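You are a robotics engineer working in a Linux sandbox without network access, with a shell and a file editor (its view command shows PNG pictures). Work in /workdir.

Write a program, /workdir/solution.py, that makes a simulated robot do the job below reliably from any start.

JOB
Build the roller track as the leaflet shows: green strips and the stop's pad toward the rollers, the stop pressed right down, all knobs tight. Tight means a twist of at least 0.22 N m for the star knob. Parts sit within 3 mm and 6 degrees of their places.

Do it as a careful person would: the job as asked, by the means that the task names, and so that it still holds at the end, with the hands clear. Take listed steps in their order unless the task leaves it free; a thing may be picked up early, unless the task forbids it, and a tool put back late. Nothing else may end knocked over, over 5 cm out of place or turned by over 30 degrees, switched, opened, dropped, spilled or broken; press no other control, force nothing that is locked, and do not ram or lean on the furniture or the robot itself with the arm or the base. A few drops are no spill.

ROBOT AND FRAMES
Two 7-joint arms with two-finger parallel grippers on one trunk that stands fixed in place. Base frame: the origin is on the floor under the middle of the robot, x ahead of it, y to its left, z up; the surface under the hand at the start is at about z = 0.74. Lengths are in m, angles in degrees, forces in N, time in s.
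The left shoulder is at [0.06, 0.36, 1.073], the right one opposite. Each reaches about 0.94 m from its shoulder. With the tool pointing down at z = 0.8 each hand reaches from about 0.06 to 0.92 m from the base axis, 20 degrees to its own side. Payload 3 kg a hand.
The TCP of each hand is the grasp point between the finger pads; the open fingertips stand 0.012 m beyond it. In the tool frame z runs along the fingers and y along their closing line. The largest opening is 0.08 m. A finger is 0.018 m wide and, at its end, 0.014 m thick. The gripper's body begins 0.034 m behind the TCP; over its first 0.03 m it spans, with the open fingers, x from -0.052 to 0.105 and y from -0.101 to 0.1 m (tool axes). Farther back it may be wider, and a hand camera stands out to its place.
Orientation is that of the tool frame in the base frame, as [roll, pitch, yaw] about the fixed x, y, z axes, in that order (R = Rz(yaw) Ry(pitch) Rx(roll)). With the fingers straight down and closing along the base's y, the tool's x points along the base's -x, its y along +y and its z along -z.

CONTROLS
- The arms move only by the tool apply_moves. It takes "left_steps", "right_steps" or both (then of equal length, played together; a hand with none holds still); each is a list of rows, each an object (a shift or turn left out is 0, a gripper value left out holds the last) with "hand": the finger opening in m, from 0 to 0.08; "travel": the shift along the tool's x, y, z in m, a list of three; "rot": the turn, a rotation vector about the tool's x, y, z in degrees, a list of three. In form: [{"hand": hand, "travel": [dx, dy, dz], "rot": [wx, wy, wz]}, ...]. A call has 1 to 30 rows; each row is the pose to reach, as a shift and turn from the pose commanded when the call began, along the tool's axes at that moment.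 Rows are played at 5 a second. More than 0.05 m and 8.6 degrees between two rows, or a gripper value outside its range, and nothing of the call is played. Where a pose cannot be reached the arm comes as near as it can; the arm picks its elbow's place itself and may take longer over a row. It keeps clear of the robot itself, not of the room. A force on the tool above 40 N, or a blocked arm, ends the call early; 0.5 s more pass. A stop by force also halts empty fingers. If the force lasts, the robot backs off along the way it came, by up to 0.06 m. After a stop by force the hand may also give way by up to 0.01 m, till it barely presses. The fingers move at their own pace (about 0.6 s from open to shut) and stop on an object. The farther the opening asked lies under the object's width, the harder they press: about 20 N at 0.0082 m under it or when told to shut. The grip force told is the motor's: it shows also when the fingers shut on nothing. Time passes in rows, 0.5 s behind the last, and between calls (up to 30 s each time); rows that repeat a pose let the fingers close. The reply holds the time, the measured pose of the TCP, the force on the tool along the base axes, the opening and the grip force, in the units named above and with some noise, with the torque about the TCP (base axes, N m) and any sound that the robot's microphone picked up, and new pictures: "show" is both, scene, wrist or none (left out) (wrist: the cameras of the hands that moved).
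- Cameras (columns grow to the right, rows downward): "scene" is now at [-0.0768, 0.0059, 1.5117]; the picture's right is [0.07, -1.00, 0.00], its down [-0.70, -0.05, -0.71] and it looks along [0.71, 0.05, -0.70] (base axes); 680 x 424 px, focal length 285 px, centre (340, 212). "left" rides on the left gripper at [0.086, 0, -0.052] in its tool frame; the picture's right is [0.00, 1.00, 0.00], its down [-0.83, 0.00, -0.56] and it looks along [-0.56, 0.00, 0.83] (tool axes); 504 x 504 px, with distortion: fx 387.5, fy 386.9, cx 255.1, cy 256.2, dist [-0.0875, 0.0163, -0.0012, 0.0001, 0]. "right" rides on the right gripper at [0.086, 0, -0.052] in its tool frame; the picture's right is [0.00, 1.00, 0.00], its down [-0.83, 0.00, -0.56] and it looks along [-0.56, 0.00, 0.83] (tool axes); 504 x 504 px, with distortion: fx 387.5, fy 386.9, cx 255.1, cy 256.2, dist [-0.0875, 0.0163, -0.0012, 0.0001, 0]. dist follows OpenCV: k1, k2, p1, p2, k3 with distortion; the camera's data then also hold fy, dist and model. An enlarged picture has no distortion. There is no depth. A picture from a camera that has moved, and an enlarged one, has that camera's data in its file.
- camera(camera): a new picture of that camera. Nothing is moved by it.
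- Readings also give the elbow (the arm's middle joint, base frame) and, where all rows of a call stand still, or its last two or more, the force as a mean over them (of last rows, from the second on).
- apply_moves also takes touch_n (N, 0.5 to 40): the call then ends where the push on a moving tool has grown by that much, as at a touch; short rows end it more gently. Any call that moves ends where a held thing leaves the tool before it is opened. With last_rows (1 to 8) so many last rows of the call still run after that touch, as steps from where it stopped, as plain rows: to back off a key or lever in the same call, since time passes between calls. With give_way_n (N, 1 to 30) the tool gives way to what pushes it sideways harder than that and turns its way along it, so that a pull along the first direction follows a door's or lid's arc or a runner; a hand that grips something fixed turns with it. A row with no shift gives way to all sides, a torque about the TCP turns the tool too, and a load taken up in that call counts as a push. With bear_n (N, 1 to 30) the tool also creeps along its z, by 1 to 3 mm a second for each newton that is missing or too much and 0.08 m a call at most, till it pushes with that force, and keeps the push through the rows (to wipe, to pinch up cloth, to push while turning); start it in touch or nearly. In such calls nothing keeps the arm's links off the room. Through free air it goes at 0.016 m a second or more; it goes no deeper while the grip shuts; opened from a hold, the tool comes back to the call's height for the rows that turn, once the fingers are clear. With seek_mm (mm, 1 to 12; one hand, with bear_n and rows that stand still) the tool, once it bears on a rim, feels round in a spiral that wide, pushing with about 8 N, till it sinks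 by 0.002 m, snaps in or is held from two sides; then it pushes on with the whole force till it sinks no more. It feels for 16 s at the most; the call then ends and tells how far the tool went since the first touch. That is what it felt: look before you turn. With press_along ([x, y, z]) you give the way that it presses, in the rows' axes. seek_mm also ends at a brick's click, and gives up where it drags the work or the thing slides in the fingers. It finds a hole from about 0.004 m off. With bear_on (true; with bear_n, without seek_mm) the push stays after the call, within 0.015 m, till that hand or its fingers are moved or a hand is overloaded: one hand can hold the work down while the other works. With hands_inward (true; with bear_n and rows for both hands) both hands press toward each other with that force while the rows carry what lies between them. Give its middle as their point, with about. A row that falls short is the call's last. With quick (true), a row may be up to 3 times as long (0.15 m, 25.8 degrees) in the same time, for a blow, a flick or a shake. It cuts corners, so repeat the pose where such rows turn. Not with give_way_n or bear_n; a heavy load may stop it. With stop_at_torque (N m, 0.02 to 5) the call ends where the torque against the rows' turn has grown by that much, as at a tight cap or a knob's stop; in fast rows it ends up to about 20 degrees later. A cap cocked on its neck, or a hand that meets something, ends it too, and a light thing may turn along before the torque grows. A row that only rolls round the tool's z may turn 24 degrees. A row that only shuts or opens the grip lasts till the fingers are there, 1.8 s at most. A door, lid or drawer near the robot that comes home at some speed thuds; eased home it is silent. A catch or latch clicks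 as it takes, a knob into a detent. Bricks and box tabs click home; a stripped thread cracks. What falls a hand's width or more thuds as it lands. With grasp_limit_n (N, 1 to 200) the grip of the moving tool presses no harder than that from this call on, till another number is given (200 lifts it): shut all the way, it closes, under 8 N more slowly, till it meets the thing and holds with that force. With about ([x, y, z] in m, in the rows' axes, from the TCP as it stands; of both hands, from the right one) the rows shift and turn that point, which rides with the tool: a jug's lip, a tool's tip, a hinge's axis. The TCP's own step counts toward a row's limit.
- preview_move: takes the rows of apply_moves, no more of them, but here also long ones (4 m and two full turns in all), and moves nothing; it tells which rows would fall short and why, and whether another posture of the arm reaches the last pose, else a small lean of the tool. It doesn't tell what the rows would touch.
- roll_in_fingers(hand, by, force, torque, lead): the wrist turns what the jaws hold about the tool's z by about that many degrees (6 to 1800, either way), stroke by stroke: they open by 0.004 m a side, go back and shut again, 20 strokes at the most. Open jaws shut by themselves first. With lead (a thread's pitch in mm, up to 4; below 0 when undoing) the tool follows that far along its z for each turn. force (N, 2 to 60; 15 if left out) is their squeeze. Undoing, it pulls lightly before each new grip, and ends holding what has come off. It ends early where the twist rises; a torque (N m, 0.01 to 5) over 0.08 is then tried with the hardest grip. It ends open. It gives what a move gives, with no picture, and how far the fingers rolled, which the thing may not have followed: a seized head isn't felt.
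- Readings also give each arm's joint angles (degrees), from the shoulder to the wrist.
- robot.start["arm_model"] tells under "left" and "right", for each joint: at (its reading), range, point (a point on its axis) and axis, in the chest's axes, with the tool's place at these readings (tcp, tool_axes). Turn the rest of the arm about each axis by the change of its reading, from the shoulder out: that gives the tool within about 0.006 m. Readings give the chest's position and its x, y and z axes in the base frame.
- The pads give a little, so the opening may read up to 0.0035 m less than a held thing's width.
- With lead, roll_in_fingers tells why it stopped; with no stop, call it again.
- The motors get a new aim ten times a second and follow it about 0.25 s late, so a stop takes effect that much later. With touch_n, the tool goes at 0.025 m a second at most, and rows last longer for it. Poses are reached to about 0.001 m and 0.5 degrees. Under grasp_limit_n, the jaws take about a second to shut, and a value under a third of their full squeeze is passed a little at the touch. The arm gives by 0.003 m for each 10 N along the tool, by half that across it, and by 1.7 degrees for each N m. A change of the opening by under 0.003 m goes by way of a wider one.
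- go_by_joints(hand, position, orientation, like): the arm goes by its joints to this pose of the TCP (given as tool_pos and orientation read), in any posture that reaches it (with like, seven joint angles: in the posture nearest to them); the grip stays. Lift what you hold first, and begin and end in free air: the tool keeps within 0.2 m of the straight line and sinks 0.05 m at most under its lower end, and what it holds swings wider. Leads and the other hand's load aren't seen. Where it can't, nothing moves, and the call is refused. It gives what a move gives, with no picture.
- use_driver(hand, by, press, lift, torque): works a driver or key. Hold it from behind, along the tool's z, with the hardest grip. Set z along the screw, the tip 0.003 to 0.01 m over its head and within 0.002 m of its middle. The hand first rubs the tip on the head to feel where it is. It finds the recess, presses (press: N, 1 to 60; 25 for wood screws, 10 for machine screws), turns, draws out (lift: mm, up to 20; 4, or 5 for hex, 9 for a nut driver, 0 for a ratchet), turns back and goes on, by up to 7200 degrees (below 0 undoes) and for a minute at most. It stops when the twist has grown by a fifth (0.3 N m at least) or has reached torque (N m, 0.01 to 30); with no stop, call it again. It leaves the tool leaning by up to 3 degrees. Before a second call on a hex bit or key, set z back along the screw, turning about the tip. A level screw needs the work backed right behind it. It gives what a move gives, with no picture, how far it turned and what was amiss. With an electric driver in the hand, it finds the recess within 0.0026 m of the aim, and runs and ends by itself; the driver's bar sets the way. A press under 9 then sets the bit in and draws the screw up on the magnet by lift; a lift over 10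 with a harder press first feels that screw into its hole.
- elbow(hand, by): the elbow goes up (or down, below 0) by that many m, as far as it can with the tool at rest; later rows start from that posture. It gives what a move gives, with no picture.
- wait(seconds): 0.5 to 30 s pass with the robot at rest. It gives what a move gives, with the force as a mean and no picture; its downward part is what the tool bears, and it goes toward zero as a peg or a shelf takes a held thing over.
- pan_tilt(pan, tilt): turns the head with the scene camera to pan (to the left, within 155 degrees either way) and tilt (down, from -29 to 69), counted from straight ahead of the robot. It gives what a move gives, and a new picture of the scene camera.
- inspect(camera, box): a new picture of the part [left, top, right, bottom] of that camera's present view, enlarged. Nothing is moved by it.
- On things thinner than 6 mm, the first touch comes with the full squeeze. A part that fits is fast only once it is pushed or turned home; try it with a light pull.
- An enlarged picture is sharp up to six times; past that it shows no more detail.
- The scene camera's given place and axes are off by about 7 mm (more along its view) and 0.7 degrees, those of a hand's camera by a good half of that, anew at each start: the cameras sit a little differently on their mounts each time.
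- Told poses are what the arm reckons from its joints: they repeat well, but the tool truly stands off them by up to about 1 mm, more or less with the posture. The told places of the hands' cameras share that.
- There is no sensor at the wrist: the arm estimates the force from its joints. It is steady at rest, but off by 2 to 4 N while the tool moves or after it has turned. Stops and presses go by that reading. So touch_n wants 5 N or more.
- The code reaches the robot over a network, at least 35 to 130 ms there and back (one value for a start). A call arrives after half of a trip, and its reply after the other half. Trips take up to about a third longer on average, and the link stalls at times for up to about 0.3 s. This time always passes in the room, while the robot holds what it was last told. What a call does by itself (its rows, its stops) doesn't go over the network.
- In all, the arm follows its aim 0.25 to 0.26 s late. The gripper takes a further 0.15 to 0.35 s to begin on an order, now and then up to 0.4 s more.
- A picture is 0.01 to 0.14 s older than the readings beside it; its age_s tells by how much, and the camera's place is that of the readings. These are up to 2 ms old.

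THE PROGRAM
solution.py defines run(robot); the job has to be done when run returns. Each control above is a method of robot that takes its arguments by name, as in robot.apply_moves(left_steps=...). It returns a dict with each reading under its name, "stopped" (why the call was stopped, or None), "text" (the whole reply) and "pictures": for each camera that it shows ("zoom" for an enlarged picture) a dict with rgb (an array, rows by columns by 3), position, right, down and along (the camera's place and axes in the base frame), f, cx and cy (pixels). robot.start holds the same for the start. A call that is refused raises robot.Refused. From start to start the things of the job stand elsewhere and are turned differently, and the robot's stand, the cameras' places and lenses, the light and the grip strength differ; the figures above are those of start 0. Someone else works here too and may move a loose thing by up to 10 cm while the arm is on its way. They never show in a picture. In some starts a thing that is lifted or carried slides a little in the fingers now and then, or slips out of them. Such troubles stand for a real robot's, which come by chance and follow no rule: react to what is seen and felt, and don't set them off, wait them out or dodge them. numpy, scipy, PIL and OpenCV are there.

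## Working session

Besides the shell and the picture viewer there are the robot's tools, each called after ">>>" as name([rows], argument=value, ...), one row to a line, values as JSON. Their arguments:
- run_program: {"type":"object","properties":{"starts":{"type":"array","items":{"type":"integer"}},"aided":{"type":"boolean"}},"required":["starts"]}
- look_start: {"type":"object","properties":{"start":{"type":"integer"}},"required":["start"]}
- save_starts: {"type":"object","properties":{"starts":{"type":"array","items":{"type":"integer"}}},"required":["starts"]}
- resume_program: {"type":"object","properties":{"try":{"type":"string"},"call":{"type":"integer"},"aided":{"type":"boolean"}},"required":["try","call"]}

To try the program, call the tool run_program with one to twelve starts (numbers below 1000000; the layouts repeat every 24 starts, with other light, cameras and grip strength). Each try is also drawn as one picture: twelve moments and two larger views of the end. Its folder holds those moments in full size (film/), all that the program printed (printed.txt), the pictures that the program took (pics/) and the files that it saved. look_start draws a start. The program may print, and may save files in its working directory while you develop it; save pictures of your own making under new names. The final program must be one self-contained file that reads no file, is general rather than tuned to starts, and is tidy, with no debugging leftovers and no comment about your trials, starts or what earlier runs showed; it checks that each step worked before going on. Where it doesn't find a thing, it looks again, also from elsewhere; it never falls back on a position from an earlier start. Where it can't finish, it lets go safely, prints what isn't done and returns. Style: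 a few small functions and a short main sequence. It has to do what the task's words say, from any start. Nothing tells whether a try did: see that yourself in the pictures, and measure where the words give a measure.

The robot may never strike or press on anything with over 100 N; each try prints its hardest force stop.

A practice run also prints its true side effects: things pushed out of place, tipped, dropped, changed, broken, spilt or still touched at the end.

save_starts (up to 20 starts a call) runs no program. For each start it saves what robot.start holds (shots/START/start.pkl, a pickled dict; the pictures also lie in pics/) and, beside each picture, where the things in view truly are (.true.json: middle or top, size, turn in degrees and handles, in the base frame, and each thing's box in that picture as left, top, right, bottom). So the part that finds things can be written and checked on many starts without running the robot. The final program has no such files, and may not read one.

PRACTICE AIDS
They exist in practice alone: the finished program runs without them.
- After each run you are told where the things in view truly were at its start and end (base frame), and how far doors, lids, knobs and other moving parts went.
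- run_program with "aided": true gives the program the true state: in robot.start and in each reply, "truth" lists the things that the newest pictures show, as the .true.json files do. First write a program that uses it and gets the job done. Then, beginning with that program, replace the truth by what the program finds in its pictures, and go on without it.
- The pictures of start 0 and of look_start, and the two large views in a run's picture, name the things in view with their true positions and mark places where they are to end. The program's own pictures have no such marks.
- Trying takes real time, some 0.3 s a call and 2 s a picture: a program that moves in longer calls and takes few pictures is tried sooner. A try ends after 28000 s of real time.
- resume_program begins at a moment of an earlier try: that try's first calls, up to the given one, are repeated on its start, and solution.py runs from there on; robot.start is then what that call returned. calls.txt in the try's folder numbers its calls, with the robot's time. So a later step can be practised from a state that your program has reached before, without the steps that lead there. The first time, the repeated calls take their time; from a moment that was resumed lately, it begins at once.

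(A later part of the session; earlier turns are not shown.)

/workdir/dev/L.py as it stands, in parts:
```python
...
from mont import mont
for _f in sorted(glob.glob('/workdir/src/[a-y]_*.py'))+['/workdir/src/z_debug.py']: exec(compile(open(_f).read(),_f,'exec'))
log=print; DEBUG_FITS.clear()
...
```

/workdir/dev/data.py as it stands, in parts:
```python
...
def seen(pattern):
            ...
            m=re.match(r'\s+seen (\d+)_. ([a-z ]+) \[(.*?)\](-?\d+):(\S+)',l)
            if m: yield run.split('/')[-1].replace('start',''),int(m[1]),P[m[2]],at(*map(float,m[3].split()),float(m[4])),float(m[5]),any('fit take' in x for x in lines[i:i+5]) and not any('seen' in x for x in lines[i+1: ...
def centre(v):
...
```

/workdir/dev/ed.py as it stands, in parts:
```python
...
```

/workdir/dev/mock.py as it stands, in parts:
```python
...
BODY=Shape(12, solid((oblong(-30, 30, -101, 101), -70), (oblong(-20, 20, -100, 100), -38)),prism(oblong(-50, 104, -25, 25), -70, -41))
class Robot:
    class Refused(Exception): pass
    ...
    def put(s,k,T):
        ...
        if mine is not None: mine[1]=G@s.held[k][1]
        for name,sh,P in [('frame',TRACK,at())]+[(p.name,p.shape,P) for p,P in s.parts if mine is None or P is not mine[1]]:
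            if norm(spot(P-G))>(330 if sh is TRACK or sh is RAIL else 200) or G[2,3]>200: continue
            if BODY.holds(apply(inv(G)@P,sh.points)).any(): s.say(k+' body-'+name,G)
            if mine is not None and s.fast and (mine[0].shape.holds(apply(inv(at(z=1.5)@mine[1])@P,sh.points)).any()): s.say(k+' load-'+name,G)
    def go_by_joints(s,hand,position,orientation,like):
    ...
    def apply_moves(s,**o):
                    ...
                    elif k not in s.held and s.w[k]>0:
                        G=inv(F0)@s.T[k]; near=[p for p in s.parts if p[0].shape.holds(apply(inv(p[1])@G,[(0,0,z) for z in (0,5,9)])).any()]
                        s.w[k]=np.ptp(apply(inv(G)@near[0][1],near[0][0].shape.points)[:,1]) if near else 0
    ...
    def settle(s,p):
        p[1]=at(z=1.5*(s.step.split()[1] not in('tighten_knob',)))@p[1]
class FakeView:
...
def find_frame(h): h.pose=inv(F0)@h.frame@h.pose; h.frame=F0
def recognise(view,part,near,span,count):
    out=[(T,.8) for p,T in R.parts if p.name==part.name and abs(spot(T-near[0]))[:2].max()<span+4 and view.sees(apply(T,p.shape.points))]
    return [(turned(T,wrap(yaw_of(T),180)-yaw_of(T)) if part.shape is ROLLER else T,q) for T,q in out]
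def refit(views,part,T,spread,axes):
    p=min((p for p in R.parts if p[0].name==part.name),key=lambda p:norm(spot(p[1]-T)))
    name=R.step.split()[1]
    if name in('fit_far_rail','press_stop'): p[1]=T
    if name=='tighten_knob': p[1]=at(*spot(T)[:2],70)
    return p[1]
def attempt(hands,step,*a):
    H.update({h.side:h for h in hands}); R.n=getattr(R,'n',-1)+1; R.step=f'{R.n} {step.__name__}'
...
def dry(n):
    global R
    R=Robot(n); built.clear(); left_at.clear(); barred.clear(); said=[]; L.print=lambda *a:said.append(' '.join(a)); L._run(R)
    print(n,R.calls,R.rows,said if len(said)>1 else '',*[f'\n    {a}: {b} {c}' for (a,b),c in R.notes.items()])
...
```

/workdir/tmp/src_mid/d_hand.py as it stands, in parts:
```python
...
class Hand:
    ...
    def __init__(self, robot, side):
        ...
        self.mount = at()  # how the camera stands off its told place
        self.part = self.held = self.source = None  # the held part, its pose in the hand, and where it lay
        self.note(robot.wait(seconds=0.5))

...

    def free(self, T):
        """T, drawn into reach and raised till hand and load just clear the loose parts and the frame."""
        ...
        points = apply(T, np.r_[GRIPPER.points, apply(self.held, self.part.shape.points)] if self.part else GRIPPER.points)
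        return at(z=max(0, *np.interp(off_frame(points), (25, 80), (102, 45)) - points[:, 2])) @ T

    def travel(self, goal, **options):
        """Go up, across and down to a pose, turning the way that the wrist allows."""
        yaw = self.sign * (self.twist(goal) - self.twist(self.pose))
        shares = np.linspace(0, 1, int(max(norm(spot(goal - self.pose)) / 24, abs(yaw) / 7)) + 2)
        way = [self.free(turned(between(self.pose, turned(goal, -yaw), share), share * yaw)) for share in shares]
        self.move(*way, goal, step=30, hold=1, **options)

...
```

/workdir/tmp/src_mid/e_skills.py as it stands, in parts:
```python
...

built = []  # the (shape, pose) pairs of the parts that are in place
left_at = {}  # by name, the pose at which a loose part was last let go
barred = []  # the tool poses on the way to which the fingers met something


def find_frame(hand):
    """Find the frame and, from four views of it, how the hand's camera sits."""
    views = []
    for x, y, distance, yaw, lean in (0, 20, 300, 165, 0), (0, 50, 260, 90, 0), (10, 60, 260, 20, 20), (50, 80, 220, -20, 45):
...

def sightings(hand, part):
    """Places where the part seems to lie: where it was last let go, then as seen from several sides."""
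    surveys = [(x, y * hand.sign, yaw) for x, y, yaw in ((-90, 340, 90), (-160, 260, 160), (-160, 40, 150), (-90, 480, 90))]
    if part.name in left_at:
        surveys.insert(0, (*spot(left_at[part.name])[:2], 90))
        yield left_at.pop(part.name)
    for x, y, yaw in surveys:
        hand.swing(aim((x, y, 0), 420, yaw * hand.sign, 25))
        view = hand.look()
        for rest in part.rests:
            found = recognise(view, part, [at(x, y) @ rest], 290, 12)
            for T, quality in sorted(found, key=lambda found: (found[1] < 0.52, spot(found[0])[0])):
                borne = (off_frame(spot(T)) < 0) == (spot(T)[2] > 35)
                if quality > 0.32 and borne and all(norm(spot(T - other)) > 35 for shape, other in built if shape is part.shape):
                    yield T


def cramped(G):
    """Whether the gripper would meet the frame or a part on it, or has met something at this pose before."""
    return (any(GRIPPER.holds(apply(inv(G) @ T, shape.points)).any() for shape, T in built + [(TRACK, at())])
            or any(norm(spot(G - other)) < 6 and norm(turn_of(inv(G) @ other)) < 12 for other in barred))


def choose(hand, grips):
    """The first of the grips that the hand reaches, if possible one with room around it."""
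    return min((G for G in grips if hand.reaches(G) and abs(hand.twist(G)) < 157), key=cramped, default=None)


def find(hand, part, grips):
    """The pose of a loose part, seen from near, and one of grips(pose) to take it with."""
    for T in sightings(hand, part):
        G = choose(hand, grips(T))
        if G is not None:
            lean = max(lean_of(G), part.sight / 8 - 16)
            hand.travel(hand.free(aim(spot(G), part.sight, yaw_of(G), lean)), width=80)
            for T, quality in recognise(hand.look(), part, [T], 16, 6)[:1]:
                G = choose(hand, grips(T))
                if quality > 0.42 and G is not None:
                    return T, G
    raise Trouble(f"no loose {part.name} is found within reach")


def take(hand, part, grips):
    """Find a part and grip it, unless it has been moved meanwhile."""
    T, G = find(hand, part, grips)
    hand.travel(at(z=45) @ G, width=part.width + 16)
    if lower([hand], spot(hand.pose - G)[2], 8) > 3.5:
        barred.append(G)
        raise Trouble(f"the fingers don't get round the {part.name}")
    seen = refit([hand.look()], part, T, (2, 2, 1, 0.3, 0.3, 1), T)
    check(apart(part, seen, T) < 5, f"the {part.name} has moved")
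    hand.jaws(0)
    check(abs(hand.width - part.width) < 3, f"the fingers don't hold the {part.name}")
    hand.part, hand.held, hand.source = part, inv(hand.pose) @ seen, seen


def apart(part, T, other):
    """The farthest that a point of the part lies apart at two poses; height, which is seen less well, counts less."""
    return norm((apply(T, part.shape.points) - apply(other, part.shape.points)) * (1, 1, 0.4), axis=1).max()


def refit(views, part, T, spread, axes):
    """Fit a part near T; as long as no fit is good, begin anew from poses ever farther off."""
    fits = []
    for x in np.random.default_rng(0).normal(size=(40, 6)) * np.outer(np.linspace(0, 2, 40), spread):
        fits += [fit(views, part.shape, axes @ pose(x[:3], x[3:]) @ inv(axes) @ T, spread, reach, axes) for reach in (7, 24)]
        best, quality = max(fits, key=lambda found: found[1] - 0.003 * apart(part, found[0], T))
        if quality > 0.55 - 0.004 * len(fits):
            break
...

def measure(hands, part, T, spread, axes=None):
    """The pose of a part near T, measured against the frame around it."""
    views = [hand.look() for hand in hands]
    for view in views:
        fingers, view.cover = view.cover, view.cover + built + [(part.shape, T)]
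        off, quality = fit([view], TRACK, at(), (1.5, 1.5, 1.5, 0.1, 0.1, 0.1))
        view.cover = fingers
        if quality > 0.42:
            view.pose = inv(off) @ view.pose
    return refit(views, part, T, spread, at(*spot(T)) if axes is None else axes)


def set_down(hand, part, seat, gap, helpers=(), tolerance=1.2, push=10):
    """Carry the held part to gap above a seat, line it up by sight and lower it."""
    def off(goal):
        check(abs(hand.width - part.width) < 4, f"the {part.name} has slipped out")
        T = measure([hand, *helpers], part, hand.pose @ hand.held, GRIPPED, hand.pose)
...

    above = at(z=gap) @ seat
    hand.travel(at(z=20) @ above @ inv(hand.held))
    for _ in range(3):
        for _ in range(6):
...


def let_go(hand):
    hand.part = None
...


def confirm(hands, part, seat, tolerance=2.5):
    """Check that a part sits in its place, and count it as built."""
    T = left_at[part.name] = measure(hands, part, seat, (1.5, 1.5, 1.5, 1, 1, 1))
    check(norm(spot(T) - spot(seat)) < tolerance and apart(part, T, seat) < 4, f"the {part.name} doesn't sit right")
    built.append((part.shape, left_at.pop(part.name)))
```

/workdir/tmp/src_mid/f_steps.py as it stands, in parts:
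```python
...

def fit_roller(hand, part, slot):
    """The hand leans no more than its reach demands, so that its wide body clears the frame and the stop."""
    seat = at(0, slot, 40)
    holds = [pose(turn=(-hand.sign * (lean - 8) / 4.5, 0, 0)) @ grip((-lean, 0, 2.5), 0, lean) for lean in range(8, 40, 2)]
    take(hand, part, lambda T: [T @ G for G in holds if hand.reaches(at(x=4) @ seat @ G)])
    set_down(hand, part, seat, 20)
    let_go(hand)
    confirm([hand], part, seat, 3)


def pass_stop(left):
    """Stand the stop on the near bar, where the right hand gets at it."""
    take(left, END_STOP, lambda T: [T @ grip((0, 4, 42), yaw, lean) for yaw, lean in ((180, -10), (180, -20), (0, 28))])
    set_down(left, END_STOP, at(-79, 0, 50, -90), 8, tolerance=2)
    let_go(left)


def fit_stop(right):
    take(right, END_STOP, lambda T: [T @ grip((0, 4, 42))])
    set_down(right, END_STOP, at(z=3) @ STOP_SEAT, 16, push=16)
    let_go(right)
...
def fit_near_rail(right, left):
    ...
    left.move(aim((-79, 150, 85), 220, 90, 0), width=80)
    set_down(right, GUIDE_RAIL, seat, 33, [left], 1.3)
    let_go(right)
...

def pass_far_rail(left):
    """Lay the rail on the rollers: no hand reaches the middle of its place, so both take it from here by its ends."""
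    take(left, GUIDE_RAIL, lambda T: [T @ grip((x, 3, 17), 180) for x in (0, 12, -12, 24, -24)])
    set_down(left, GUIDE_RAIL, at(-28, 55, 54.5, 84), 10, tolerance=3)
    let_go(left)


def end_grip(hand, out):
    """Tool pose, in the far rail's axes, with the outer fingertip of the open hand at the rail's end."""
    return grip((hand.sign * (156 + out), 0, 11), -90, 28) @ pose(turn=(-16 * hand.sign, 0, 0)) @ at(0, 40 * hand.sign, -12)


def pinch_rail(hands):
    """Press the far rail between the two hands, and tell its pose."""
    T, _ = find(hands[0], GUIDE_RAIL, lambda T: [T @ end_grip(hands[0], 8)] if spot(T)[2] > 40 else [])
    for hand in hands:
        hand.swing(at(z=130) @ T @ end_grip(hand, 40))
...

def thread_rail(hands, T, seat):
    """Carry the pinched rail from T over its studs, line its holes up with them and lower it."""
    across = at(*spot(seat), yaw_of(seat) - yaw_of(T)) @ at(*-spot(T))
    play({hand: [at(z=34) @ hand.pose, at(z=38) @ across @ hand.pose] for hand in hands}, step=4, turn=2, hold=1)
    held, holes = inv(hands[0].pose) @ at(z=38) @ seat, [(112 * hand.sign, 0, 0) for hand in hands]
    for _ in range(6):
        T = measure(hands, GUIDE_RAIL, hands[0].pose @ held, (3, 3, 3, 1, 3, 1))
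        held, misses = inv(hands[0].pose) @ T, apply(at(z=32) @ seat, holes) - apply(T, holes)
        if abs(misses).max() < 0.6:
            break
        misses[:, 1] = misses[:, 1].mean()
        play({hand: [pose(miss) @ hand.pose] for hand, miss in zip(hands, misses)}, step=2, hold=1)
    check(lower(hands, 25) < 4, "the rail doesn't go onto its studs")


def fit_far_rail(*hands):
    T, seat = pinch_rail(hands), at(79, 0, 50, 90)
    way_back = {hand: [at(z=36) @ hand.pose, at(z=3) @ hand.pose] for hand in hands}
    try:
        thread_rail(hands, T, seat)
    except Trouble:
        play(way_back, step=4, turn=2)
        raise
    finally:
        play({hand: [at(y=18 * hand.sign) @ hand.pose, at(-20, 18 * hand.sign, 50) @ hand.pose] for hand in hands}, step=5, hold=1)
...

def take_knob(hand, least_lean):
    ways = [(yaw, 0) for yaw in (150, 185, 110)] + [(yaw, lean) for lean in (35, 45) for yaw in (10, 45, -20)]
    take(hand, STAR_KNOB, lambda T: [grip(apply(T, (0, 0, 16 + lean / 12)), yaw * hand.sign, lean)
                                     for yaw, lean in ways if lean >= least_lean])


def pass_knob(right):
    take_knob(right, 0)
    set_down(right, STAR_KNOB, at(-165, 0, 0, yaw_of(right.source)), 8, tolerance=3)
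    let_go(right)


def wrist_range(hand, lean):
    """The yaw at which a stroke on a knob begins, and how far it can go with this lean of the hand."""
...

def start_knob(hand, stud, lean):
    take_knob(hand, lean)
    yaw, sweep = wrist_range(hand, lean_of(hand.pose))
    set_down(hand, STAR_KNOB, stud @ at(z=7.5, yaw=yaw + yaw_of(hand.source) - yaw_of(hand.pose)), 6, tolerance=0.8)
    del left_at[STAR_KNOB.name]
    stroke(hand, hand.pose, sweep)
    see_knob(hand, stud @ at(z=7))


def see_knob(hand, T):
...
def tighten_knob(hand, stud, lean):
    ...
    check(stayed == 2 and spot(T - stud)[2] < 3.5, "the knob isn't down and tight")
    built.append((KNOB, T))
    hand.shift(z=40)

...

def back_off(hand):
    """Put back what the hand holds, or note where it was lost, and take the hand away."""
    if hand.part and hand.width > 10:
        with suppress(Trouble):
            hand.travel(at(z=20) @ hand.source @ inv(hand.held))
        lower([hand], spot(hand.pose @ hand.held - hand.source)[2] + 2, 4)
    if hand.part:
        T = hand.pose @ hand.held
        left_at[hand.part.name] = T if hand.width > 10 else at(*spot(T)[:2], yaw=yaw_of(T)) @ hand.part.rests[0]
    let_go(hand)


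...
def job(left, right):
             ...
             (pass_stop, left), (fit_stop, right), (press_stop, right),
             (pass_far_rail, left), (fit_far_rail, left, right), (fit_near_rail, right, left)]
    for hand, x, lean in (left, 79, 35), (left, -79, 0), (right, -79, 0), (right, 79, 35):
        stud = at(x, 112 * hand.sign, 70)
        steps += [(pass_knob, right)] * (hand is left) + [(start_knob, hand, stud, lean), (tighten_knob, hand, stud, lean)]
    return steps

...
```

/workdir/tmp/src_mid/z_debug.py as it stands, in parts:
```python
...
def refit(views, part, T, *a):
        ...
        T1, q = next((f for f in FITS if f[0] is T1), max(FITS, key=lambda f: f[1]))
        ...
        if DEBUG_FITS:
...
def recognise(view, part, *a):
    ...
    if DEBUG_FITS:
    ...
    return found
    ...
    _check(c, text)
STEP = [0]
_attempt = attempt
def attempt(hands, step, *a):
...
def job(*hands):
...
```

```bash
cd /workdir/dev && python3 - <<'E'
from ed import *
sub("# the held part, its pose in the hand, and where it lay","# the held part, its pose in the hand, and where the hand took it")
sub('''    def free(self, T):''','''    def manages(self, T):
        return self.reaches(T) and abs(self.twist(T)) < 157

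    def free(self, T):''')
sub("(25, 80), (102, 45))","(25, 65), (TRACK.points[:, 2].max() + 10, 42))")
sub('''    def travel(self, goal, **options):
        """Go up, across and down to a pose, turning the way that the wrist allows."""
        yaw = self.sign * (self.twist(goal) - self.twist(self.pose))
        shares = np.linspace(0, 1, int(max(norm(spot(goal - self.pose)) / 24, abs(yaw) / 7)) + 2)
        way = [self.free(turned(between(self.pose, turned(goal, -yaw), share), share * yaw)) for share in shares]
''','''    def travel(self, *goals, **options):
        """Go up, over some poses and down to the last one, turning the way that the wrist allows."""
        way = []
        for start, goal in zip((self.pose, *goals), goals):
            yaw = self.sign * (self.twist(goal) - self.twist(start))
            shares = np.linspace(0, 1, int(max(norm(spot(goal - start)) / 24, abs(yaw) / 7)) + 2)[bool(way):]
            way += [self.free(turned(between(start, turned(goal, -yaw), share), share * yaw)) for share in shares]
''')
s=open('/workdir/src/e_skills.py').read()
s=s.replace("built = []  # the (shape, pose) pairs of the parts that are in place\n","").replace("the pose at which a loose part was last let go","the pose at which a loose part was last let go or lost")
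open('/workdir/src/e_skills.py','w').write(s)
redef('sightings','''
def sightings(hand, part):
    """Poses that the part seems to have: around where it was left, then as laid out, then lying any way."""
    places = [(x, y * hand.sign, yaw) for x, y, yaw in ((-90, 340, 90), (-160, 260, 160), (-160, 40, 150), (-90, 480, 90))]
    surveys = [(*place, part.rests[:1]) for place in places[:2]] + [(*place, part.rests) for place in [(0, 0, 10)] + places]
    if part.name in left_at:
        surveys[:0] = [(*spot(left_at[part.name])[:2], yaw, part.rests) for yaw in (90, 150)]
        yield left_at.pop(part.name)
    for x, y, yaw, rests in surveys:
        hand.swing(aim((x, y, 0), 420, yaw * hand.sign, 25))
        found = [(T, quality) for T, quality in recognise(hand.look(), part, (x, y, 0), 290, 12, rests) if quality > 0.3]
        if rests is part.rests:
            found.sort(key=lambda seen: norm(spot(seen[0]) - (x, y, 0)) / 600 - min(seen[1], 0.5))
        else:
            found.sort(key=lambda seen: (seen[1] < 0.5, spot(seen[0])[0]))
        yield from (T for T, _ in found)
''')
redef('cramped','''
def cramped(G):
    """How deep the gripper would go into the track; each time that it has met something at this pose counts too."""
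    met = sum(norm(spot(G - other)) < 6 and norm(turn_of(inv(G) @ other)) < 9 for other in barred)
    return GRIPPER.depth(apply(inv(G), TRACK.points)).max(initial=0) + 4 * met
''')
redef('choose','''
def choose(hand, grips):
    """Of the grips that the hand manages, the first that has the most room."""
    return min(filter(hand.manages, grips), key=cramped, default=None)


def upright(T):
    return bool(T[2, 2] > 0.88)


def breadth(part, held):
    """How far apart the fingers are when they hold a part at this pose in the hand."""
    return np.ptp(apply(held, part.shape.points)[:, 1])
''')
redef('find','''
def find(hand, part, grips):
    """Poses of loose parts of a kind, each seen from near, if possible from the side of one of grips(pose)."""
    for T in sightings(hand, part):
        middle = apply(T, part.shape.middle)
        G = choose(hand, grips(T) * upright(T) + [grip(middle, yaw * hand.sign, lean) for yaw, lean in ((150, 0), (0, 20), (0, 45))])
        if G is not None:
            hand.travel(hand.free(aim(middle, part.sight, yaw_of(G), max(lean_of(G), part.sight / 8 - 16))), width=80)
            yield from (T for T, quality in recognise(hand.look(), part, middle, 50, 4, part.rests)[:1] if quality > 0.42)


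def grasp(hand, part, T, G):
    """Grip the part that lies at T with the tool at G, unless it has been moved meanwhile."""
    width = breadth(part, inv(G) @ T)
    hand.travel(at(z=45) @ G, width=width + 2 * max(8 - cramped(G), 3))
    if lower([hand], spot(hand.pose - G)[2], 8) > 3.5:
        barred.append(G)
        raise Trouble(f"the fingers don't get round the {part.name}")
    seen = refit([hand.look()], part, T, (2, 2, 1, 0.3, 0.3, 1), at(*spot(T)))
    check(apart(part, seen, T) < 5, f"the {part.name} has moved")
    hand.jaws(0)
    check(-5 < hand.width - width < 3, f"the fingers don't hold the {part.name}")
    held = inv(hand.pose) @ seen
    hand.part, hand.held, hand.source = part, at(y=-apply(held, part.shape.middle)[1]) @ held, hand.pose


def ways_to_turn(hand, part, T, grips):
    """Ways to lay a part better than it lies at T: how bad the outcome is, and the tool poses to take it and to put it down."""
    def badness(T):
        usable = upright(T) and any(map(hand.manages, grips(at(*spot(T), yaw_of(T)))))
        return np.degrees(np.arccos(T[2, 2].clip(-1, 1))) - 30 * T[2, 0] ** 8 * (part is END_STOP) - 40 * usable

    points, (x, y, _) = apply(T, part.shape.points), apply(T, part.shape.middle)
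    top = at(x, y, max(points[:, 2].max() - 12, 16.5), yaw_of(T if abs(T[2, 0]) < 0.5 else T[:, 2:]))
    place = at(x, y, points[:, 2].min(), yaw_of(T)) if part.spare is None else part.spare
    tilts = [grip() @ pose(turn=tilt) for tilt in part.tilts]
    for G in filter(hand.manages, [top @ at(yaw=yaw) @ tilt for yaw in range(0, 360, 30) for tilt in tilts]):
        held = inv(G) @ T
        if breadth(part, held) < 60 and GRIPPER.bottom(G) > 0 and part.shape.bottom(held) > -37:
            for put in [at(yaw=yaw) @ tilt for yaw in (0, 180) for tilt in tilts]:
                height = -min(part.shape.bottom(put @ held), GRIPPER.bottom(put) - 2)
                drop, put = height + part.shape.bottom(put @ held), place @ at(z=height) @ put
                if hand.manages(put) and badness(put @ held) < badness(T) - 15:
                    yield badness(put @ held) + 0.8 * drop + 20 * (cramped(G) + cramped(put)) + breadth(part, held), G, put
''')
redef('take','''
def take(hand, part, grips, turns=5):
    """Find a part and take it with one of grips(pose); if it lies badly, turn it over first."""
    for T in find(hand, part, grips):
        G = choose(hand, grips(T) * upright(T))
        if G is not None:
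            return grasp(hand, part, T, G)
        for _, G, put in sorted(ways_to_turn(hand, part, T, grips), key=lambda way: way[0]):
            check(turns, f"the {part.name} can't be set upright")
            grasp(hand, part, T, G)
            put_down(hand, put)
            return take(hand, part, grips, turns - 1)
    raise Trouble(f"no loose {part.name} is found within reach")
''')
redef('measure','''
def measure(hands, part, T, spread, axes=None):
    """The pose of a part near T, measured against the track around it."""
    views = [hand.look() for hand in hands]
    for view in views:
        fingers, view.cover = view.cover, view.cover + [(part.shape, T)]
        off, quality = fit([view], TRACK, at(), (1.5, 1.5, 1.5, 0.1, 0.1, 0.1))
        view.cover = fingers
        if quality > 0.35:
            view.pose = inv(off) @ view.pose
    return refit(views, part, T, spread, at(*spot(T)) if axes is None else axes)
''')
sub("def set_down(hand, part, seat, gap, helpers=(), tolerance=1.2, push=10):","def set_down(hand, seat, gap, via=(), helpers=(), tolerance=1.2, push=10):")
sub('"""Carry the held part to gap above a seat, line','"""Carry the held part over some places to gap above a seat, line')
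sub("abs(hand.width - part.width) < 4","abs(hand.width - breadth(part, hand.held)) < 5")
sub('''    above = at(z=gap) @ seat
    hand.travel(at(z=20) @ above @ inv(hand.held))
''','''    part, above = hand.part, at(z=gap) @ seat
    hand.travel(*([at(x, y, 0, yaw_of(seat)) for x, y in via] + [at(z=20) @ above]) @ inv(hand.held))
''')
sub('''def let_go(hand):''','''def put_down(hand, *way):
    """Carry the held part over some tool poses, lower it to the last one by feel, and let go."""
    with suppress(Trouble):
        hand.travel(*at(z=20) @ way)
    check(hand.width > 10, f"the {hand.part.name} has slipped out")
    lower([hand], spot(hand.pose - way[-1])[2] + 1, 4)
    left_at[hand.part.name] = hand.pose @ hand.held
    let_go(hand)


def let_go(hand):''')
redef('confirm','''
def confirm(hands, part, seat, tolerance=2.5):
    """Check that a part sits in its place, and count it as part of the track."""
    T = left_at[part.name] = measure(hands, part, seat, (1.5, 1.5, 1.5, 0.4, 0.4, 1))
    x, y, z = spot(T - seat)
    check(np.hypot(x, y) < 2.8 and z < tolerance and apart(part, T, seat) < 4, f"the {part.name} doesn't sit right")
    del left_at[part.name]
    TRACK.add(part.shape, seat)
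''')
redef('fit_roller','''
def fit_roller(hand, part, slot):
    """The hand leans no more than its reach demands, and brings the roller in over the frame's end, lined up."""
    seat = at(0, slot, 40)
    holds = [pose(turn=(-hand.sign * (lean - 8) / 4.5, 0, 0)) @ grip((-lean, 0, 2.5), 0, lean) for lean in range(8, 40, 2)]
    holds = [G for G in holds if hand.reaches(at(x=4) @ seat @ G)]
    alike = [at(yaw=yaw) @ pose(turn=(roll, 0, 0)) for roll in (0, 12, -12) for yaw in (0, 180)]
    take(hand, part, lambda T: [T @ turn @ G for G in holds for turn in alike])
    hand.held = min(hand.held @ alike, key=lambda held: norm(turn_of(holds[0] @ held)))
    y = spot(hand.pose)[1]
    set_down(hand, seat, 20, [(0, 200 * np.sign(y))] * bool(abs(y) > 200))
    let_go(hand)
    confirm([hand], part, seat)
''')
sub("set_down(left, END_STOP, at(-79, 0, 50, -90), 8, tolerance=2)","set_down(left, END_STOP.spare, 8, tolerance=2)")
sub("set_down(right, END_STOP, at","set_down(right, at")
sub("set_down(right, GUIDE_RAIL, seat, 33, [left], 1.3)","set_down(right, seat, 33, helpers=[left])")
sub("set_down(left, GUIDE_RAIL, at","set_down(left, at")
sub('''    T, _ = find(hands[0], GUIDE_RAIL, lambda T: [T @ end_grip(hands[0], 8)] if spot(T)[2] > 40 else [])
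''','''    T = next(find(hands[0], GUIDE_RAIL, lambda T: [T @ grip((0, 0, 10), -90, 28)]), at())
    if not (upright(T) and all(hand.manages(T @ end_grip(hand, 40)) for hand in hands) and spot(T)[2] > 45):
        T = pass_far_rail(hands[0])
''')
redef('thread_rail','''
def thread_rail(hands, T, seat):
    """Carry the pinched rail from T over its studs, line its holes up with them and lower it."""
    def misses(height):
        T = measure(hands, GUIDE_RAIL, left.pose @ left.held, (3, 3, 3, 1, 2, 1))
        left.held = inv(left.pose) @ T
        return apply(at(z=height) @ seat, holes) - apply(T, holes)

    left, holes = hands[0], [(112 * hand.sign, 0, 0) for hand in hands]
    across = at(*spot(seat), yaw_of(seat) - yaw_of(T)) @ at(*-spot(T))
    play({hand: [at(z=34) @ hand.pose, at(z=38) @ across @ hand.pose] for hand in hands}, step=4, turn=2, hold=1)
    left.held = inv(left.pose) @ at(z=38) @ seat
    for _ in range(3):
        for _ in range(6):
            shifts = misses(32)
            if abs(shifts).max() < 0.6:
                break
            shifts[:, 1] = shifts[:, 1].mean()
            play({hand: [pose(shift) @ hand.pose] for hand, shift in zip(hands, shifts)}, step=2, hold=1)
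        play({hand: [at(z=-8) @ hand.pose] for hand in hands}, step=1.5, hold=1)
        if (misses(27)[:, 2] > 0).all():
            return lower(hands, 17)
    raise Trouble("the rail doesn't go onto its studs")
''')
redef('take_knob','''
def take_knob(hand, least_lean):
    """Each finger lies on two of the knob's six lobes."""
    ways = [(150, 0), (200, 0), (100, 0)] + [(yaw, lean) for lean in (35, 45) for yaw in (10, 45, -20)]
    take(hand, STAR_KNOB, lambda T: [T @ grip((0, 0, 16 + lean / 12), 60 * round((yaw * hand.sign - yaw_of(T)) / 60), lean)
                                     for yaw, lean in ways if lean >= least_lean])


def detour(hand, x, y):
    """Places on a knob's way to the left half that keep it off the rollers, between which it would be lost."""
    end = y if x < 0 else 250
    return [place for place in ((-180, -280), (-180, end), (x, end)) if y >= 0 and place[1] > spot(hand.pose)[1] + 40]
''')
redef('pass_knob','''
def pass_knob(right):
    """Put a knob down before the frame, where the left hand gets at it."""
    take_knob(right, 0)
    G = grip((0, 0, spot(inv(right.held))[2]), 180 * round(yaw_of(right.pose) / 180), lean_of(right.pose))
    put_down(right, *[at(x, y) @ G for x, y in detour(right, -180, 0)], STAR_KNOB.spare @ G)
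''')
redef('start_knob','''
def start_knob(hand, stud, lean):
    take_knob(hand, lean)
    yaw, sweep = wrist_range(hand, lean_of(hand.pose))
    set_down(hand, stud @ at(z=7.5, yaw=yaw - yaw_of(inv(hand.held))), 6, detour(hand, *spot(stud)[:2]), tolerance=0.8)
    del left_at[STAR_KNOB.name]
    stroke(hand, hand.pose, sweep)
    see_knob(hand, stud @ at(z=7))
''')
sub("    built.append((KNOB, T))\n","    TRACK.add(KNOB, T)\n")
redef('back_off','''
def back_off(hand):
    """Put back what the hand holds, or note about where it was lost, and take the hand away."""
    if hand.part and hand.width > 10:
        with suppress(Trouble):
            return put_down(hand, hand.source)
    if hand.part:
        x, y, _ = spot(hand.source + hand.pose) / 2
        left_at[hand.part.name] = at(x, y, yaw=yaw_of(hand.source @ hand.held))
    let_go(hand)
''')
sub('''(fit_near_rail, right, left)]
    for hand, x, lean in (left, 79, 35), (left, -79, 0), (right, -79, 0), (right, 79, 35):
        stud = at(x, 112 * hand.sign, 70)
        steps += [(pass_knob, right)] * (hand is left) + [(start_knob, hand, stud, lean), (tighten_knob, hand, stud, lean)]
''','''(fit_near_rail, right, left), (pass_knob, right)]
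    for x, bringer, turner in (79, left, left), (-79, right, right), (-79, right, left), (79, right, right):
        stud, lean = at(x, 112 * turner.sign, 70), 35 * (x > 0)
        steps += [(start_knob, bringer, stud, lean if bringer is turner else 35), (tighten_knob, turner, stud, lean)]
''')
z=open('/workdir/src/z_debug.py').read()
z=z.replace("built[:] = [(globals()[s], np.array(T)) for s, T in RESUME['built']]; ","[TRACK.add(globals()[s], nominal(s, np.array(T))) for s, T in RESUME['built']]; ")
z=z.replace("STEP = [0]\n","""built = []
_add = Shape.add
def add(s, shape, T): built.append((shape, T)); _add(s, shape, T)
Shape.add = add
def nominal(n, T):
    x, y, z = spot(T); return {'ROLLER': at(0, 28 * round(y / 28), 40), 'STOP': STOP_SEAT, 'RAIL': at(79 * np.sign(x), 0, 50, 90 * np.sign(x)), 'KNOB': T}[n]
STEP = [0]
""")
z=z.replace("""*[f'{vs(spot(T))}{yaw_of(T):.0f}:{q:.2f}' for T, q in found[:6]])""","""*[f'{vs(spot(T))}{yaw_of(T):.0f}:{q:.2f}' + f' up{vs(T[2, :3])}' * bool(T[2, 2] < .99) for T, q in found[:5] if q > .25])""")
z=z.replace("log('    fit', sys","log('    fit', sys")
open('/workdir/src/z_debug.py','w').write(z)
E
sed -i "s/'fit take' in x/'fit take' in x or 'fit grasp' in x/" data.py; cat /tmp/bash_jobs.1000/5dee4f4fd872/stdout | tail -n +16; wc -l ../tmp/o[01].txt
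```

```text
  39 ../tmp/o0.txt
  39 ../tmp/o1.txt
  78 total
```

```bash
cd /workdir/dev && python3 - <<'E'
from ed import *
redef('pass_far_rail','''
def pass_far_rail(left):
    """No hand reaches the middle of the far rail's place: lay the rail on the rollers, where both get at its ends."""
    def grips(T):
        return [T @ grip((x, 3, 17), 180) for x in (0, 12, -12, 24, -24)]

    T = left_at[GUIDE_RAIL.name] = next(find(left, GUIDE_RAIL, grips), at())
    if spot(T)[2] < 45 or not upright(T):
        take(left, GUIDE_RAIL, grips)
        set_down(left, at(-28, 55, 54.5, 84), 10, tolerance=3)
        let_go(left)
    return left_at[GUIDE_RAIL.name]
''')
sub('''    T = next(find(hands[0], GUIDE_RAIL, lambda T: [T @ grip((0, 0, 10), -90, 28)]), at())
    if not (upright(T) and all(hand.manages(T @ end_grip(hand, 40)) for hand in hands) and spot(T)[2] > 45):
        T = pass_far_rail(hands[0])
''','')
sub('''def pinch_rail(hands):
    """Press the far rail between the two hands, and tell its pose."""''','''def pinch_rail(hands, T):
    """Press the rail that lies near T between the two hands, and tell its pose."""''')
sub("T, seat = pinch_rail(hands), at","T, seat = pinch_rail(hands, pass_far_rail(hands[0])), at")
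sub("(pass_far_rail, left), ","")
m=open('mock.py').read()
m=m.replace("BODY.holds(apply(inv(G)@P,sh.points)).any()","(BODY.depth(apply(inv(G)@P,sh.points))>0).any()")
m=m.replace("(mine[0].shape.holds(apply(inv(at(z=1.5)@mine[1])@P,sh.points)).any())","(mine[0].shape.depth(apply(inv(at(z=1.5)@mine[1])@P,sh.points))>0).any()")
m=m.replace("p[0].shape.holds(apply(inv(p[1])@G,[(0,0,z) for z in (0,5,9)])).any()","(p[0].shape.depth(apply(inv(p[1])@G,[(0,0,z) for z in (0,5,9)]))>0).any()")
m=m.replace("('frame',TRACK,at())","('frame',FR,at())").replace("sh is TRACK or","sh is FR or").replace("class Robot:","import copy\nFR=copy.deepcopy(TRACK)\nclass Robot:")
a=m.index("def recognise"); b=m.index("def refit")
m=m[:a]+'''def recognise(view,part,point,span,count,rests):
    out=[(T,.8) for p,T in sorted(R.parts,key=lambda p:norm(spot(p[1])-point)) if p.name==part.name and abs(apply(T,p.shape.middle)-point)[:2].max()<span+4 and view.sees(apply(T,p.shape.points)) and TRACK.depth(apply(T,[p.shape.middle]))[0]<1 and (len(rests)>1 or T[2,2]>.99)]
    return [(turned(T,wrap(yaw_of(T),180)-yaw_of(T)) if part.shape is ROLLER else T,q) for T,q in out]
'''+m[b:]
m=m.replace("if name in('fit_far_rail','press_stop'): p[1]=T","if name=='press_stop' or name=='fit_far_rail' and len(views)>1: p[1]=T")
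m=m.replace("built.clear();","built.clear(); TRACK.__dict__.update(copy.deepcopy(FR.__dict__));")
m=m.replace('''        p[1]=at(z=1.5*(s.step.split()[1] not in('tighten_knob',)))@p[1]''','''        T=p[1]
        if T[2,2]<.999 and p[0].shape is not ROLLER:
            r=max(p[0].rests,key=lambda r:r[2,:3]@T[2,:3]-r[2,3]*1e-4); m=apply(T,p[0].shape.middle)
            p[1]=min((at(*m[:2],50*(off_frame(m)<0),y)@r for y in range(360)),key=lambda N:norm(turn_of(N@inv(T))))
            print('   let go',[f'{ps(inv(F0)@G)} yaw {yaw_of(G):.0f} lean {lean_of(G):.0f}' for G in s.T.values() if G[2,3]<900],'up',vs(T[2,:3],2),f'bottom {p[0].shape.bottom(T):.0f}','->',vs(p[1][2,:3],2))
        else: p[1]=at(z=1.5*(s.step.split()[1] not in('tighten_knob',)))@T''')
open('mock.py','w').write(m)
E
export OMP_NUM_THREADS=1; time python3 mock.py 0;  cat /tmp/bash_jobs.1000/5dee4f4fd872/stdout | tail -n +16
```

```text
0 246 1677  
    4 fit_roller: right body-steel roller [-34 -259 20]-1
real	0m16.062s
user	0m9.633s
sys	0m1.149s
```

```bash
cd /workdir/dev && export OMP_NUM_THREADS=1; time python3 mock.py $(seq 1 23);  cat /tmp/bash_jobs.1000/5dee4f4fd872/stdout | tail -n +16
```

```text
1 245 1665 
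2 246 1688 
3 246 1697 
4 245 1676 
5 247 1712  
    7 fit_roller: right twist [-4 -140 77]47 
    7 fit_roller: right reach [2 -140 70]110 
    7 fit_roller: right load-red roller [2 -140 70]110 
    8 pass_stop: right reach [8 -140 134]180
6 245 1668 
7 246 1688 
8 245 1684 
9 245 1677 
10 246 1693 
11 245 1656 
12 245 1669 
13 246 1667  
    4 fit_roller: right body-steel roller [-40 -258 20]-4
14 246 1684 
15 246 1672 
16 245 1672 
17 245 1684 
18 245 1685  
    7 fit_roller: right body-frame [-38 -141 53]-14
19 246 1665 
20 245 1693 
21 245 1673 
22 245 1687 
23 247 1688 
real	5m8.678s
user	3m7.585s
sys	0m15.905s
```

```bash
cd /workdir/dev && export OMP_NUM_THREADS=1; python3 - <<'E'
from ed import *
sub("for roll in (0, 12, -12) for yaw in (0, 180)]","for yaw in (0, 180) for roll in (0, 9, -9)]")
sub("[T @ turn @ G for G in holds for turn in alike]","[T @ turn @ G for G in holds for turn in alike]")
sub("key=cramped, default=None)","key=lambda G: max(cramped(G), 3), default=None)")
sub("the first that has the most room.","the first that has room enough, else the one that has most.")
m=open('mock.py').read()
m=m.replace("    return p[1]\ndef attempt","    return pose(spot(p[1]),turn_of(T)) if part.shape is ROLLER else p[1]\ndef attempt")
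open('mock.py','w').write(m)
E
python3 mock.py 0 5 13 18 11;  cat /tmp/bash_jobs.1000/5dee4f4fd872/stdout | tail -n +16
```

```text
0 246 1679 
5 246 1666 
13 246 1668 
18 246 1710 
11 245 1658 
```

```bash
cd /workdir/dev && export OMP_NUM_THREADS=1; cat > t37.py <<'E'
import mock,random
from mock import *
def hook(R):
    if R.n==2:
        k=0
        for p in R.parts:
            m=apply(p[1],p[0].shape.middle)
            if p[0] is STAR_KNOB: k+=1; p[1]=at(*m[:2],0,random.uniform(0,360))@p[0].rests[(1,1,2,3,1)[k]]
            if p[0] is END_STOP: p[1]=at(*m[:2],0,random.uniform(0,360))@p[0].rests[random.choice((1,2))]
            if p[0] is GUIDE_RAIL: p[1]=at(*m[:2],0,yaw_of(p[1]))@p[0].rests[random.choice((1,2,3))]
    print(' ',R.step) if R.n in (8,11,12,13,16,18,20) else 0
HOOK.append(hook)
for n in map(int,sys.argv[1:]): random.seed(n); dry(n)
E
sed -i "s/f'{ps(inv(F0)@G)} yaw/f'{vs(spot(inv(F0)@G),0)} roll {np.degrees(np.arcsin(G[2,1])):.0f} yaw/" mock.py; time python3 t37.py 0 1; cat /tmp/bash_jobs.1000/5dee4f4fd872/stdout | tail -n +16
```

```text
  8 pass_stop
0 131 691 ['pass_stop: no loose stop is found within reach', 'pass_stop: no loose stop is found within reach', 'pass_stop: no loose stop is found within reach', 'pass_stop: no loose stop is found within reach', 'Not done: pass_stop, fit_stop, press_stop, fit_far_rail, fit_near_rail, pass_knob, start_knob, tighten_knob']
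  8 pass_stop
   let go ['[-79 -0 104] roll -0 yaw -90 lean 62'] up [-1.00 0.00 0.00] bottom 49 -> [-1.00 0.00 0.00]
   let go ['[-79 -0 118] roll 0 yaw -90 lean 62'] up [-0.47 -0.00 0.88] bottom 49 -> [0.00 0.00 1.00]
  11 fit_far_rail
   let go ['[-203 246 28] roll 25 yaw 96 lean 0'] up [0.00 -0.91 0.42] bottom 11 -> [0.00 -0.74 0.67]
   let go ['[-202 246 28] roll 25 yaw 96 lean -0'] up [0.00 -0.39 0.92] bottom 11 -> [0.00 0.00 1.00]
  12 fit_near_rail
   let go ['[-197 -219 28] roll -25 yaw -98 lean -0'] up [-0.00 -0.39 0.92] bottom 11 -> [0.00 0.00 1.00]
  13 pass_knob
   let go ['[-180 0 16] roll 0 yaw 180 lean -28'] up [0.00 0.17 0.98] bottom 3 -> [0.00 0.00 1.00]
  16 start_knob
  18 start_knob
   let go ['[-180 0 18] roll -0 yaw -0 lean 52'] up [0.98 -0.00 -0.17] bottom -1 -> [0.00 0.00 -1.00]
   let go ['[-180 0 18] roll -0 yaw 0 lean 52'] up [-0.98 -0.00 -0.17] bottom -1 -> [0.00 0.00 -1.00]
   let go ['[-180 0 18] roll 0 yaw 0 lean 52'] up [0.98 0.00 -0.17] bottom -1 -> [0.00 0.00 -1.00]
   let go ['[-180 0 18] roll 0 yaw -0 lean 52'] up [-0.98 -0.00 -0.17] bottom -1 -> [0.00 0.00 -1.00]
   let go ['[-180 0 18] roll 0 yaw 0 lean 52'] up [0.98 0.00 -0.17] bottom -1 -> [0.00 0.00 -1.00]
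   let go ['[-180 0 18] roll 0 yaw 0 lean 52'] up [-0.98 -0.00 -0.17] bottom -1 -> [0.00 0.00 -1.00]
   let go ['[-180 0 18] roll 0 yaw 0 lean 52'] up [0.98 0.00 -0.17] bottom -1 -> [0.00 0.00 -1.00]
   let go ['[-180 0 18] roll -0 yaw -0 lean 52'] up [-0.98 -0.00 -0.17] bottom -1 -> [0.00 0.00 -1.00]
   let go ['[-180 0 18] roll 0 yaw 0 lean 52'] up [0.98 0.00 -0.17] bottom -1 -> [0.00 0.00 -1.00]
   let go ['[-180 0 18] roll 0 yaw 0 lean 52'] up [-0.98 -0.00 -0.17] bottom -1 -> [0.00 0.00 -1.00]
   let go ['[-180 0 18] roll 0 yaw 0 lean 52'] up [0.98 0.00 -0.17] bottom -1 -> [0.00 0.00 -1.00]
   let go ['[-180 0 18] roll 0 yaw 0 lean 52'] up [-0.98 -0.00 -0.17] bottom -1 -> [0.00 0.00 -1.00]
   let go ['[-180 0 18] roll -0 yaw -0 lean 52'] up [0.98 0.00 -0.17] bottom -1 -> [0.00 0.00 -1.00]
   let go ['[-180 0 18] roll 0 yaw 0 lean 52'] up [-0.98 -0.00 -0.17] bottom -1 -> [0.00 0.00 -1.00]
   let go ['[-180 0 18] roll 0 yaw 0 lean 52'] up [0.98 0.00 -0.17] bottom -1 -> [0.00 0.00 -1.00]
   let go ['[-180 0 18] roll 0 yaw 0 lean 52'] up [-0.98 -0.00 -0.17] bottom -1 -> [0.00 0.00 -1.00]
   let go ['[-180 0 18] roll 0 yaw 0 lean 52'] up [0.98 0.00 -0.17] bottom -1 -> [0.00 0.00 -1.00]
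   let go ['[-180 0 18] roll -0 yaw -0 lean 52'] up [-0.98 -0.00 -0.17] bottom -1 -> [0.00 0.00 -1.00]
   let go ['[-180 0 18] roll 0 yaw 0 lean 52'] up [0.98 0.00 -0.17] bottom -1 -> [0.00 0.00 -1.00]
   let go ['[-180 0 18] roll 0 yaw 0 lean 52'] up [-0.98 -0.00 -0.17] bottom -1 -> [0.00 0.00 -1.00]
1 470 3869 ["start_knob: the knob can't be set upright", "start_knob: the knob can't be set upright", "start_knob: the knob can't be set upright", "start_knob: the knob can't be set upright", 'Not done: start_knob, tighten_knob'] 
    8 pass_stop: left reach [-119 19 190]111
real	1m54.173s
user	1m15.325s
sys	0m5.352s
```

```bash
cd /workdir/dev && export OMP_NUM_THREADS=1; sed -i 's/key=lambda r:r\[2,:3\]@T\[2,:3\]-r\[2,3\]\*1e-4/key=lambda r:(-abs(r[2,2]-T[2,2]) if p[0] is STAR_KNOB else r[2,:3]@T[2,:3])-r[2,3]*1e-4/' mock.py; cat > t38.py <<'E'
import mock
from mock import *
mock.R=R=Robot(0); hs={s:Hand(R,s) for s in('left','right')}
for h in hs.values(): find_frame(h)
g=lambda T:[T @ grip((0, 4, 42), yaw, lean) for yaw, lean in ((180, -10), (180, -20), (0, 28))]
for side,p,x,y,k in ('left',END_STOP,-100,450,1),('left',END_STOP,0,300,2),('left',END_STOP,-150,250,2),('left',END_STOP,-20,80,11),('right',END_STOP,-20,-60,11),('right',END_STOP,-140,-30,1),('right',STAR_KNOB,80,-330,2),('right',STAR_KNOB,-200,-330,2),('left',STAR_KNOB,-100,250,2):
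    out=[]
    for yaw in range(0,360,40):
        T=at(x,y,0,yaw)@p.rests[k]; w=min(ways_to_turn(hs[side],p,T,g),key=lambda w:w[0],default=None)
        out.append(f'{lean_of(w[1]):.0f}>{lean_of(w[2]):.0f}:{w[0]:.0f}' if w else '-')
    print(side,p.name,x,y,k,*out)
E
python3 t38.py; cat /tmp/bash_jobs.1000/5dee4f4fd872/stdout | tail -n +16
```

```text
left stop -100 450 1 -28>62:112 -28>62:112 -28>62:112 -28>62:112 -28>62:112 -28>62:112 -28>62:112 -28>62:112 -28>62:112
left stop 0 300 2 - -28>62:116 - - - - - -28>62:116 -
left stop -150 250 2 - -28>62:116 - - - -28>62:172 - -28>62:116 -
left stop -20 80 11 -28>62:112 -28>62:112 -28>62:112 -28>62:112 -28>62:129 -28>62:112 -28>62:112 -28>62:112 -28>62:123
right stop -20 -60 11 -28>62:112 -28>62:244 -28>62:112 - -28>62:112 -28>62:178 -28>62:205 -28>62:112 -28>62:112
right stop -140 -30 1 -28>62:112 -28>62:215 -28>62:254 -28>62:252 -28>62:112 -28>62:112 -28>62:367 -28>62:236 -28>62:112
right knob 80 -330 2 52>-28:93 27>52:103 27>62:100 27>62:100 52>-28:93 52>-28:71 52>-28:8 52>-28:8 52>-28:68
right knob -200 -330 2 52>-28:8 52>-28:8 52>-28:8 52>-28:8 52>-28:8 52>-28:8 52>-28:8 52>-28:8 -28>52:9
left knob -100 250 2 0>62:33 27>-28:70 0>62:33 -28>52:9 52>-28:8 -28>52:9 52>-28:8 52>-28:8 0>62:33
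```

```bash
cd /workdir/dev && python3 -c "
from ed import *
sub('- 30 * T[2, 0] ** 8','- 40 * T[2, 0] ** 8')"; while [ ! -f /tmp/bash_jobs.1000/5dee4f4fd872/rc ]; do sleep 5; done; cat /tmp/bash_jobs.1000/5dee4f4fd872/stdout | tail -n +16; tail -3 /tmp/bash_jobs.1000/5dee4f4fd872/stderr
```

```text
knob 025_54 466 9s 0.73 0.73 0.49  FALSE [-42 -477 -1]44 up[-0.00 0.00 1.00]:0.49
knob 025_62 479 6s 0.66 0.67 0.52  FALSE [-88 -443 -1]-134 up[-0.00 0.00 1.00]:0.52
knob 025_67 457 5s 0.69 0.69 0.50  FALSE [68 -384 -1]117 up[0.00 0.00 1.00]:0.50
rail 024_40 209 16s 0.99 0.99 0.39  FALSE [-286 266 17]-86 up[-0.00 -1.00 -0.04]:0.39
rail 024_43 219 15s 0.99 0.99 0.56  FALSE [-164 256 25]65 up[-0.08 -1.00 0.01]:0.56
rail 025_55 183 15s 0.99 0.99 0.55  FALSE [-238 241 24]-105 up[0.02 -1.00 0.03]:0.55
rail 025_61 197 15s 0.99 0.99 0.56  FALSE [-173 170 24]-95 up[0.01 -1.00 0.01]:0.56
rail 025_62 246 9s 0.99 0.99 0.50  FALSE [-281 -294 17]-85 up[0.01 -1.00 -0.03]:0.50
red_roller 024_37 113 12s 0.73 0.74 0.52  FALSE [-142 251 28]85 up[0.00 -0.00 1.00]:0.52
red_roller 024_39 106 9s 0.78 0.81 0.40  FALSE [-46 287 25]1 up[0.22 -0.00 0.98]:0.40
red_roller 024_43 108 10s 0.69 0.74 0.67  FALSE [-20 146 68]-8 up[-0.24 0.00 0.97]:0.67
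red_roller 025_56 102 7s 0.83 0.81 0.39  FALSE [-175 423 18]14 up[-0.00 0.00 1.00]:0.39
steel_roller 024_31 130 7s 0.64 0.69 0.39  FALSE [42 -308 18]-75 up[-0.00 -0.00 1.00]:0.39
steel_roller 024_31 65 8s 0.38 0.78 0.22 BAD [8 -327 18] [24 -380 18]16 up[-0.00 0.00 1.00]:0.78 [-9 -268 18]16 up[-0.00 -0.00 1.00]:0.63 
steel_roller 024_34 44 8s 0.56 0.74 0.21 BAD [-88 225 18] [-90 283 19]2 up[-0.00 -0.00 1.00]:0.74 [-88 225 18]2 up[-0.00 0.00 1.00]:0.59 
steel_roller 024_40 44 8s 0.54 0.71 0.40 BAD [-40 240 18] [-57 295 19]18 up[-0.00 0.00 1.00]:0.71 [-40 240 18]18 up[-0.00 0.00 1.00]:0.66 FALSE [9 153 28]-0 up[-0.00 0.00 1.00]:0.40
steel_roller 024_43 65 8s 0.56 0.72 0.14 BAD [-75 -255 18] [-73 -313 18]2 up[-0.00 0.00 1.00]:0.72 [-75 -255 18]2 up[-0.00 0.00 1.00]:0.61 
steel_roller 025_54 26 5s 0.67 0.67 0.38 BAD [-44 367 19] [-43 308 19]2 up[-0.00 0.00 1.00]:0.67 [-44 367 19]2 up[-0.00 0.00 1.00]:0.67 FALSE [-46 467 18]34 up[0.00 0.00 1.00]:0.38
steel_roller 025_55 26 9s 0.59 0.69 0.13 BAD [-4 210 18] [-2 268 19]-2 up[-0.00 -0.00 1.00]:0.69 [-4 210 18]-2 up[-0.00 -0.00 1.00]:0.59 
steel_roller 025_62 26 6s 0.57 0.69 0.15 BAD [-101 365 18] [-106 307 18]-6 up[0.00 0.00 1.00]:0.69 [-101 365 18]-6 up[-0.00 0.00 1.00]:0.57 
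steel_roller 025_62 44 7s 0.58 0.62 0.37 BAD [-113 249 18] [-107 307 18]-6 up[0.00 -0.00 1.00]:0.62 [-113 249 18]-6 up[-0.00 -0.00 1.00]:0.58 
steel_roller 025_63 48 5s 0.64 0.68 0.28 BAD [-40 230 18] [-40 288 18]1 up[0.00 -0.00 1.00]:0.68 [-40 229 18]1 up[-0.00 0.00 1.00]:0.62 
steel_roller 025_67 63 7s 0.62 0.63 0.47 BAD [-73 -314 18] [-75 -256 19]2 up[-0.00 0.00 1.00]:0.63 [-73 -314 18]2 up[-0.00 -0.00 1.00]:0.62 FALSE [-75 -254 18]0 up[-0.00 -0.00 1.00]:0.47
steel_roller 025_68 26 6s 0.62 0.67 0.23 BAD [-109 229 18] [-95 286 18]-13 up[-0.00 -0.00 1.00]:0.67 [-109 229 18]-14 up[-0.00 -0.00 1.00]:0.61 
steel_roller 025_68 44 6s 0.65 0.70 0.31 BAD [-82 341 18] [-96 284 19]-14 up[-0.00 0.00 1.00]:0.70 [-82 341 19]-14 up[-0.00 0.00 1.00]:0.64 
steel_roller 025_70 26 8s 0.61 0.62 0.55 BAD [-88 221 18] [-75 278 19]-13 up[-0.00 -0.00 1.00]:0.62 [-88 221 18]-13 up[-0.00 -0.00 1.00]:0.60 FALSE [-89 221 17]-13 up[0.00 0.00 1.00]:0.55
stop 024_43 164 14s 0.84 0.85 0.40  FALSE [-80 -44 100]32 up[1.00 -0.05 -0.03]:0.40
steel_roller 28 7.57143 0.604286 0.669643 0.2475
red_roller 25 10.08 0.7604 0.7796 0.2208
rail 28 14.5 0.987143 0.988571 0.290714
knob 28 6.07143 0.755 0.763929 0.142143
stop 28 13.5714 0.846786 0.890357 0.223571
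```

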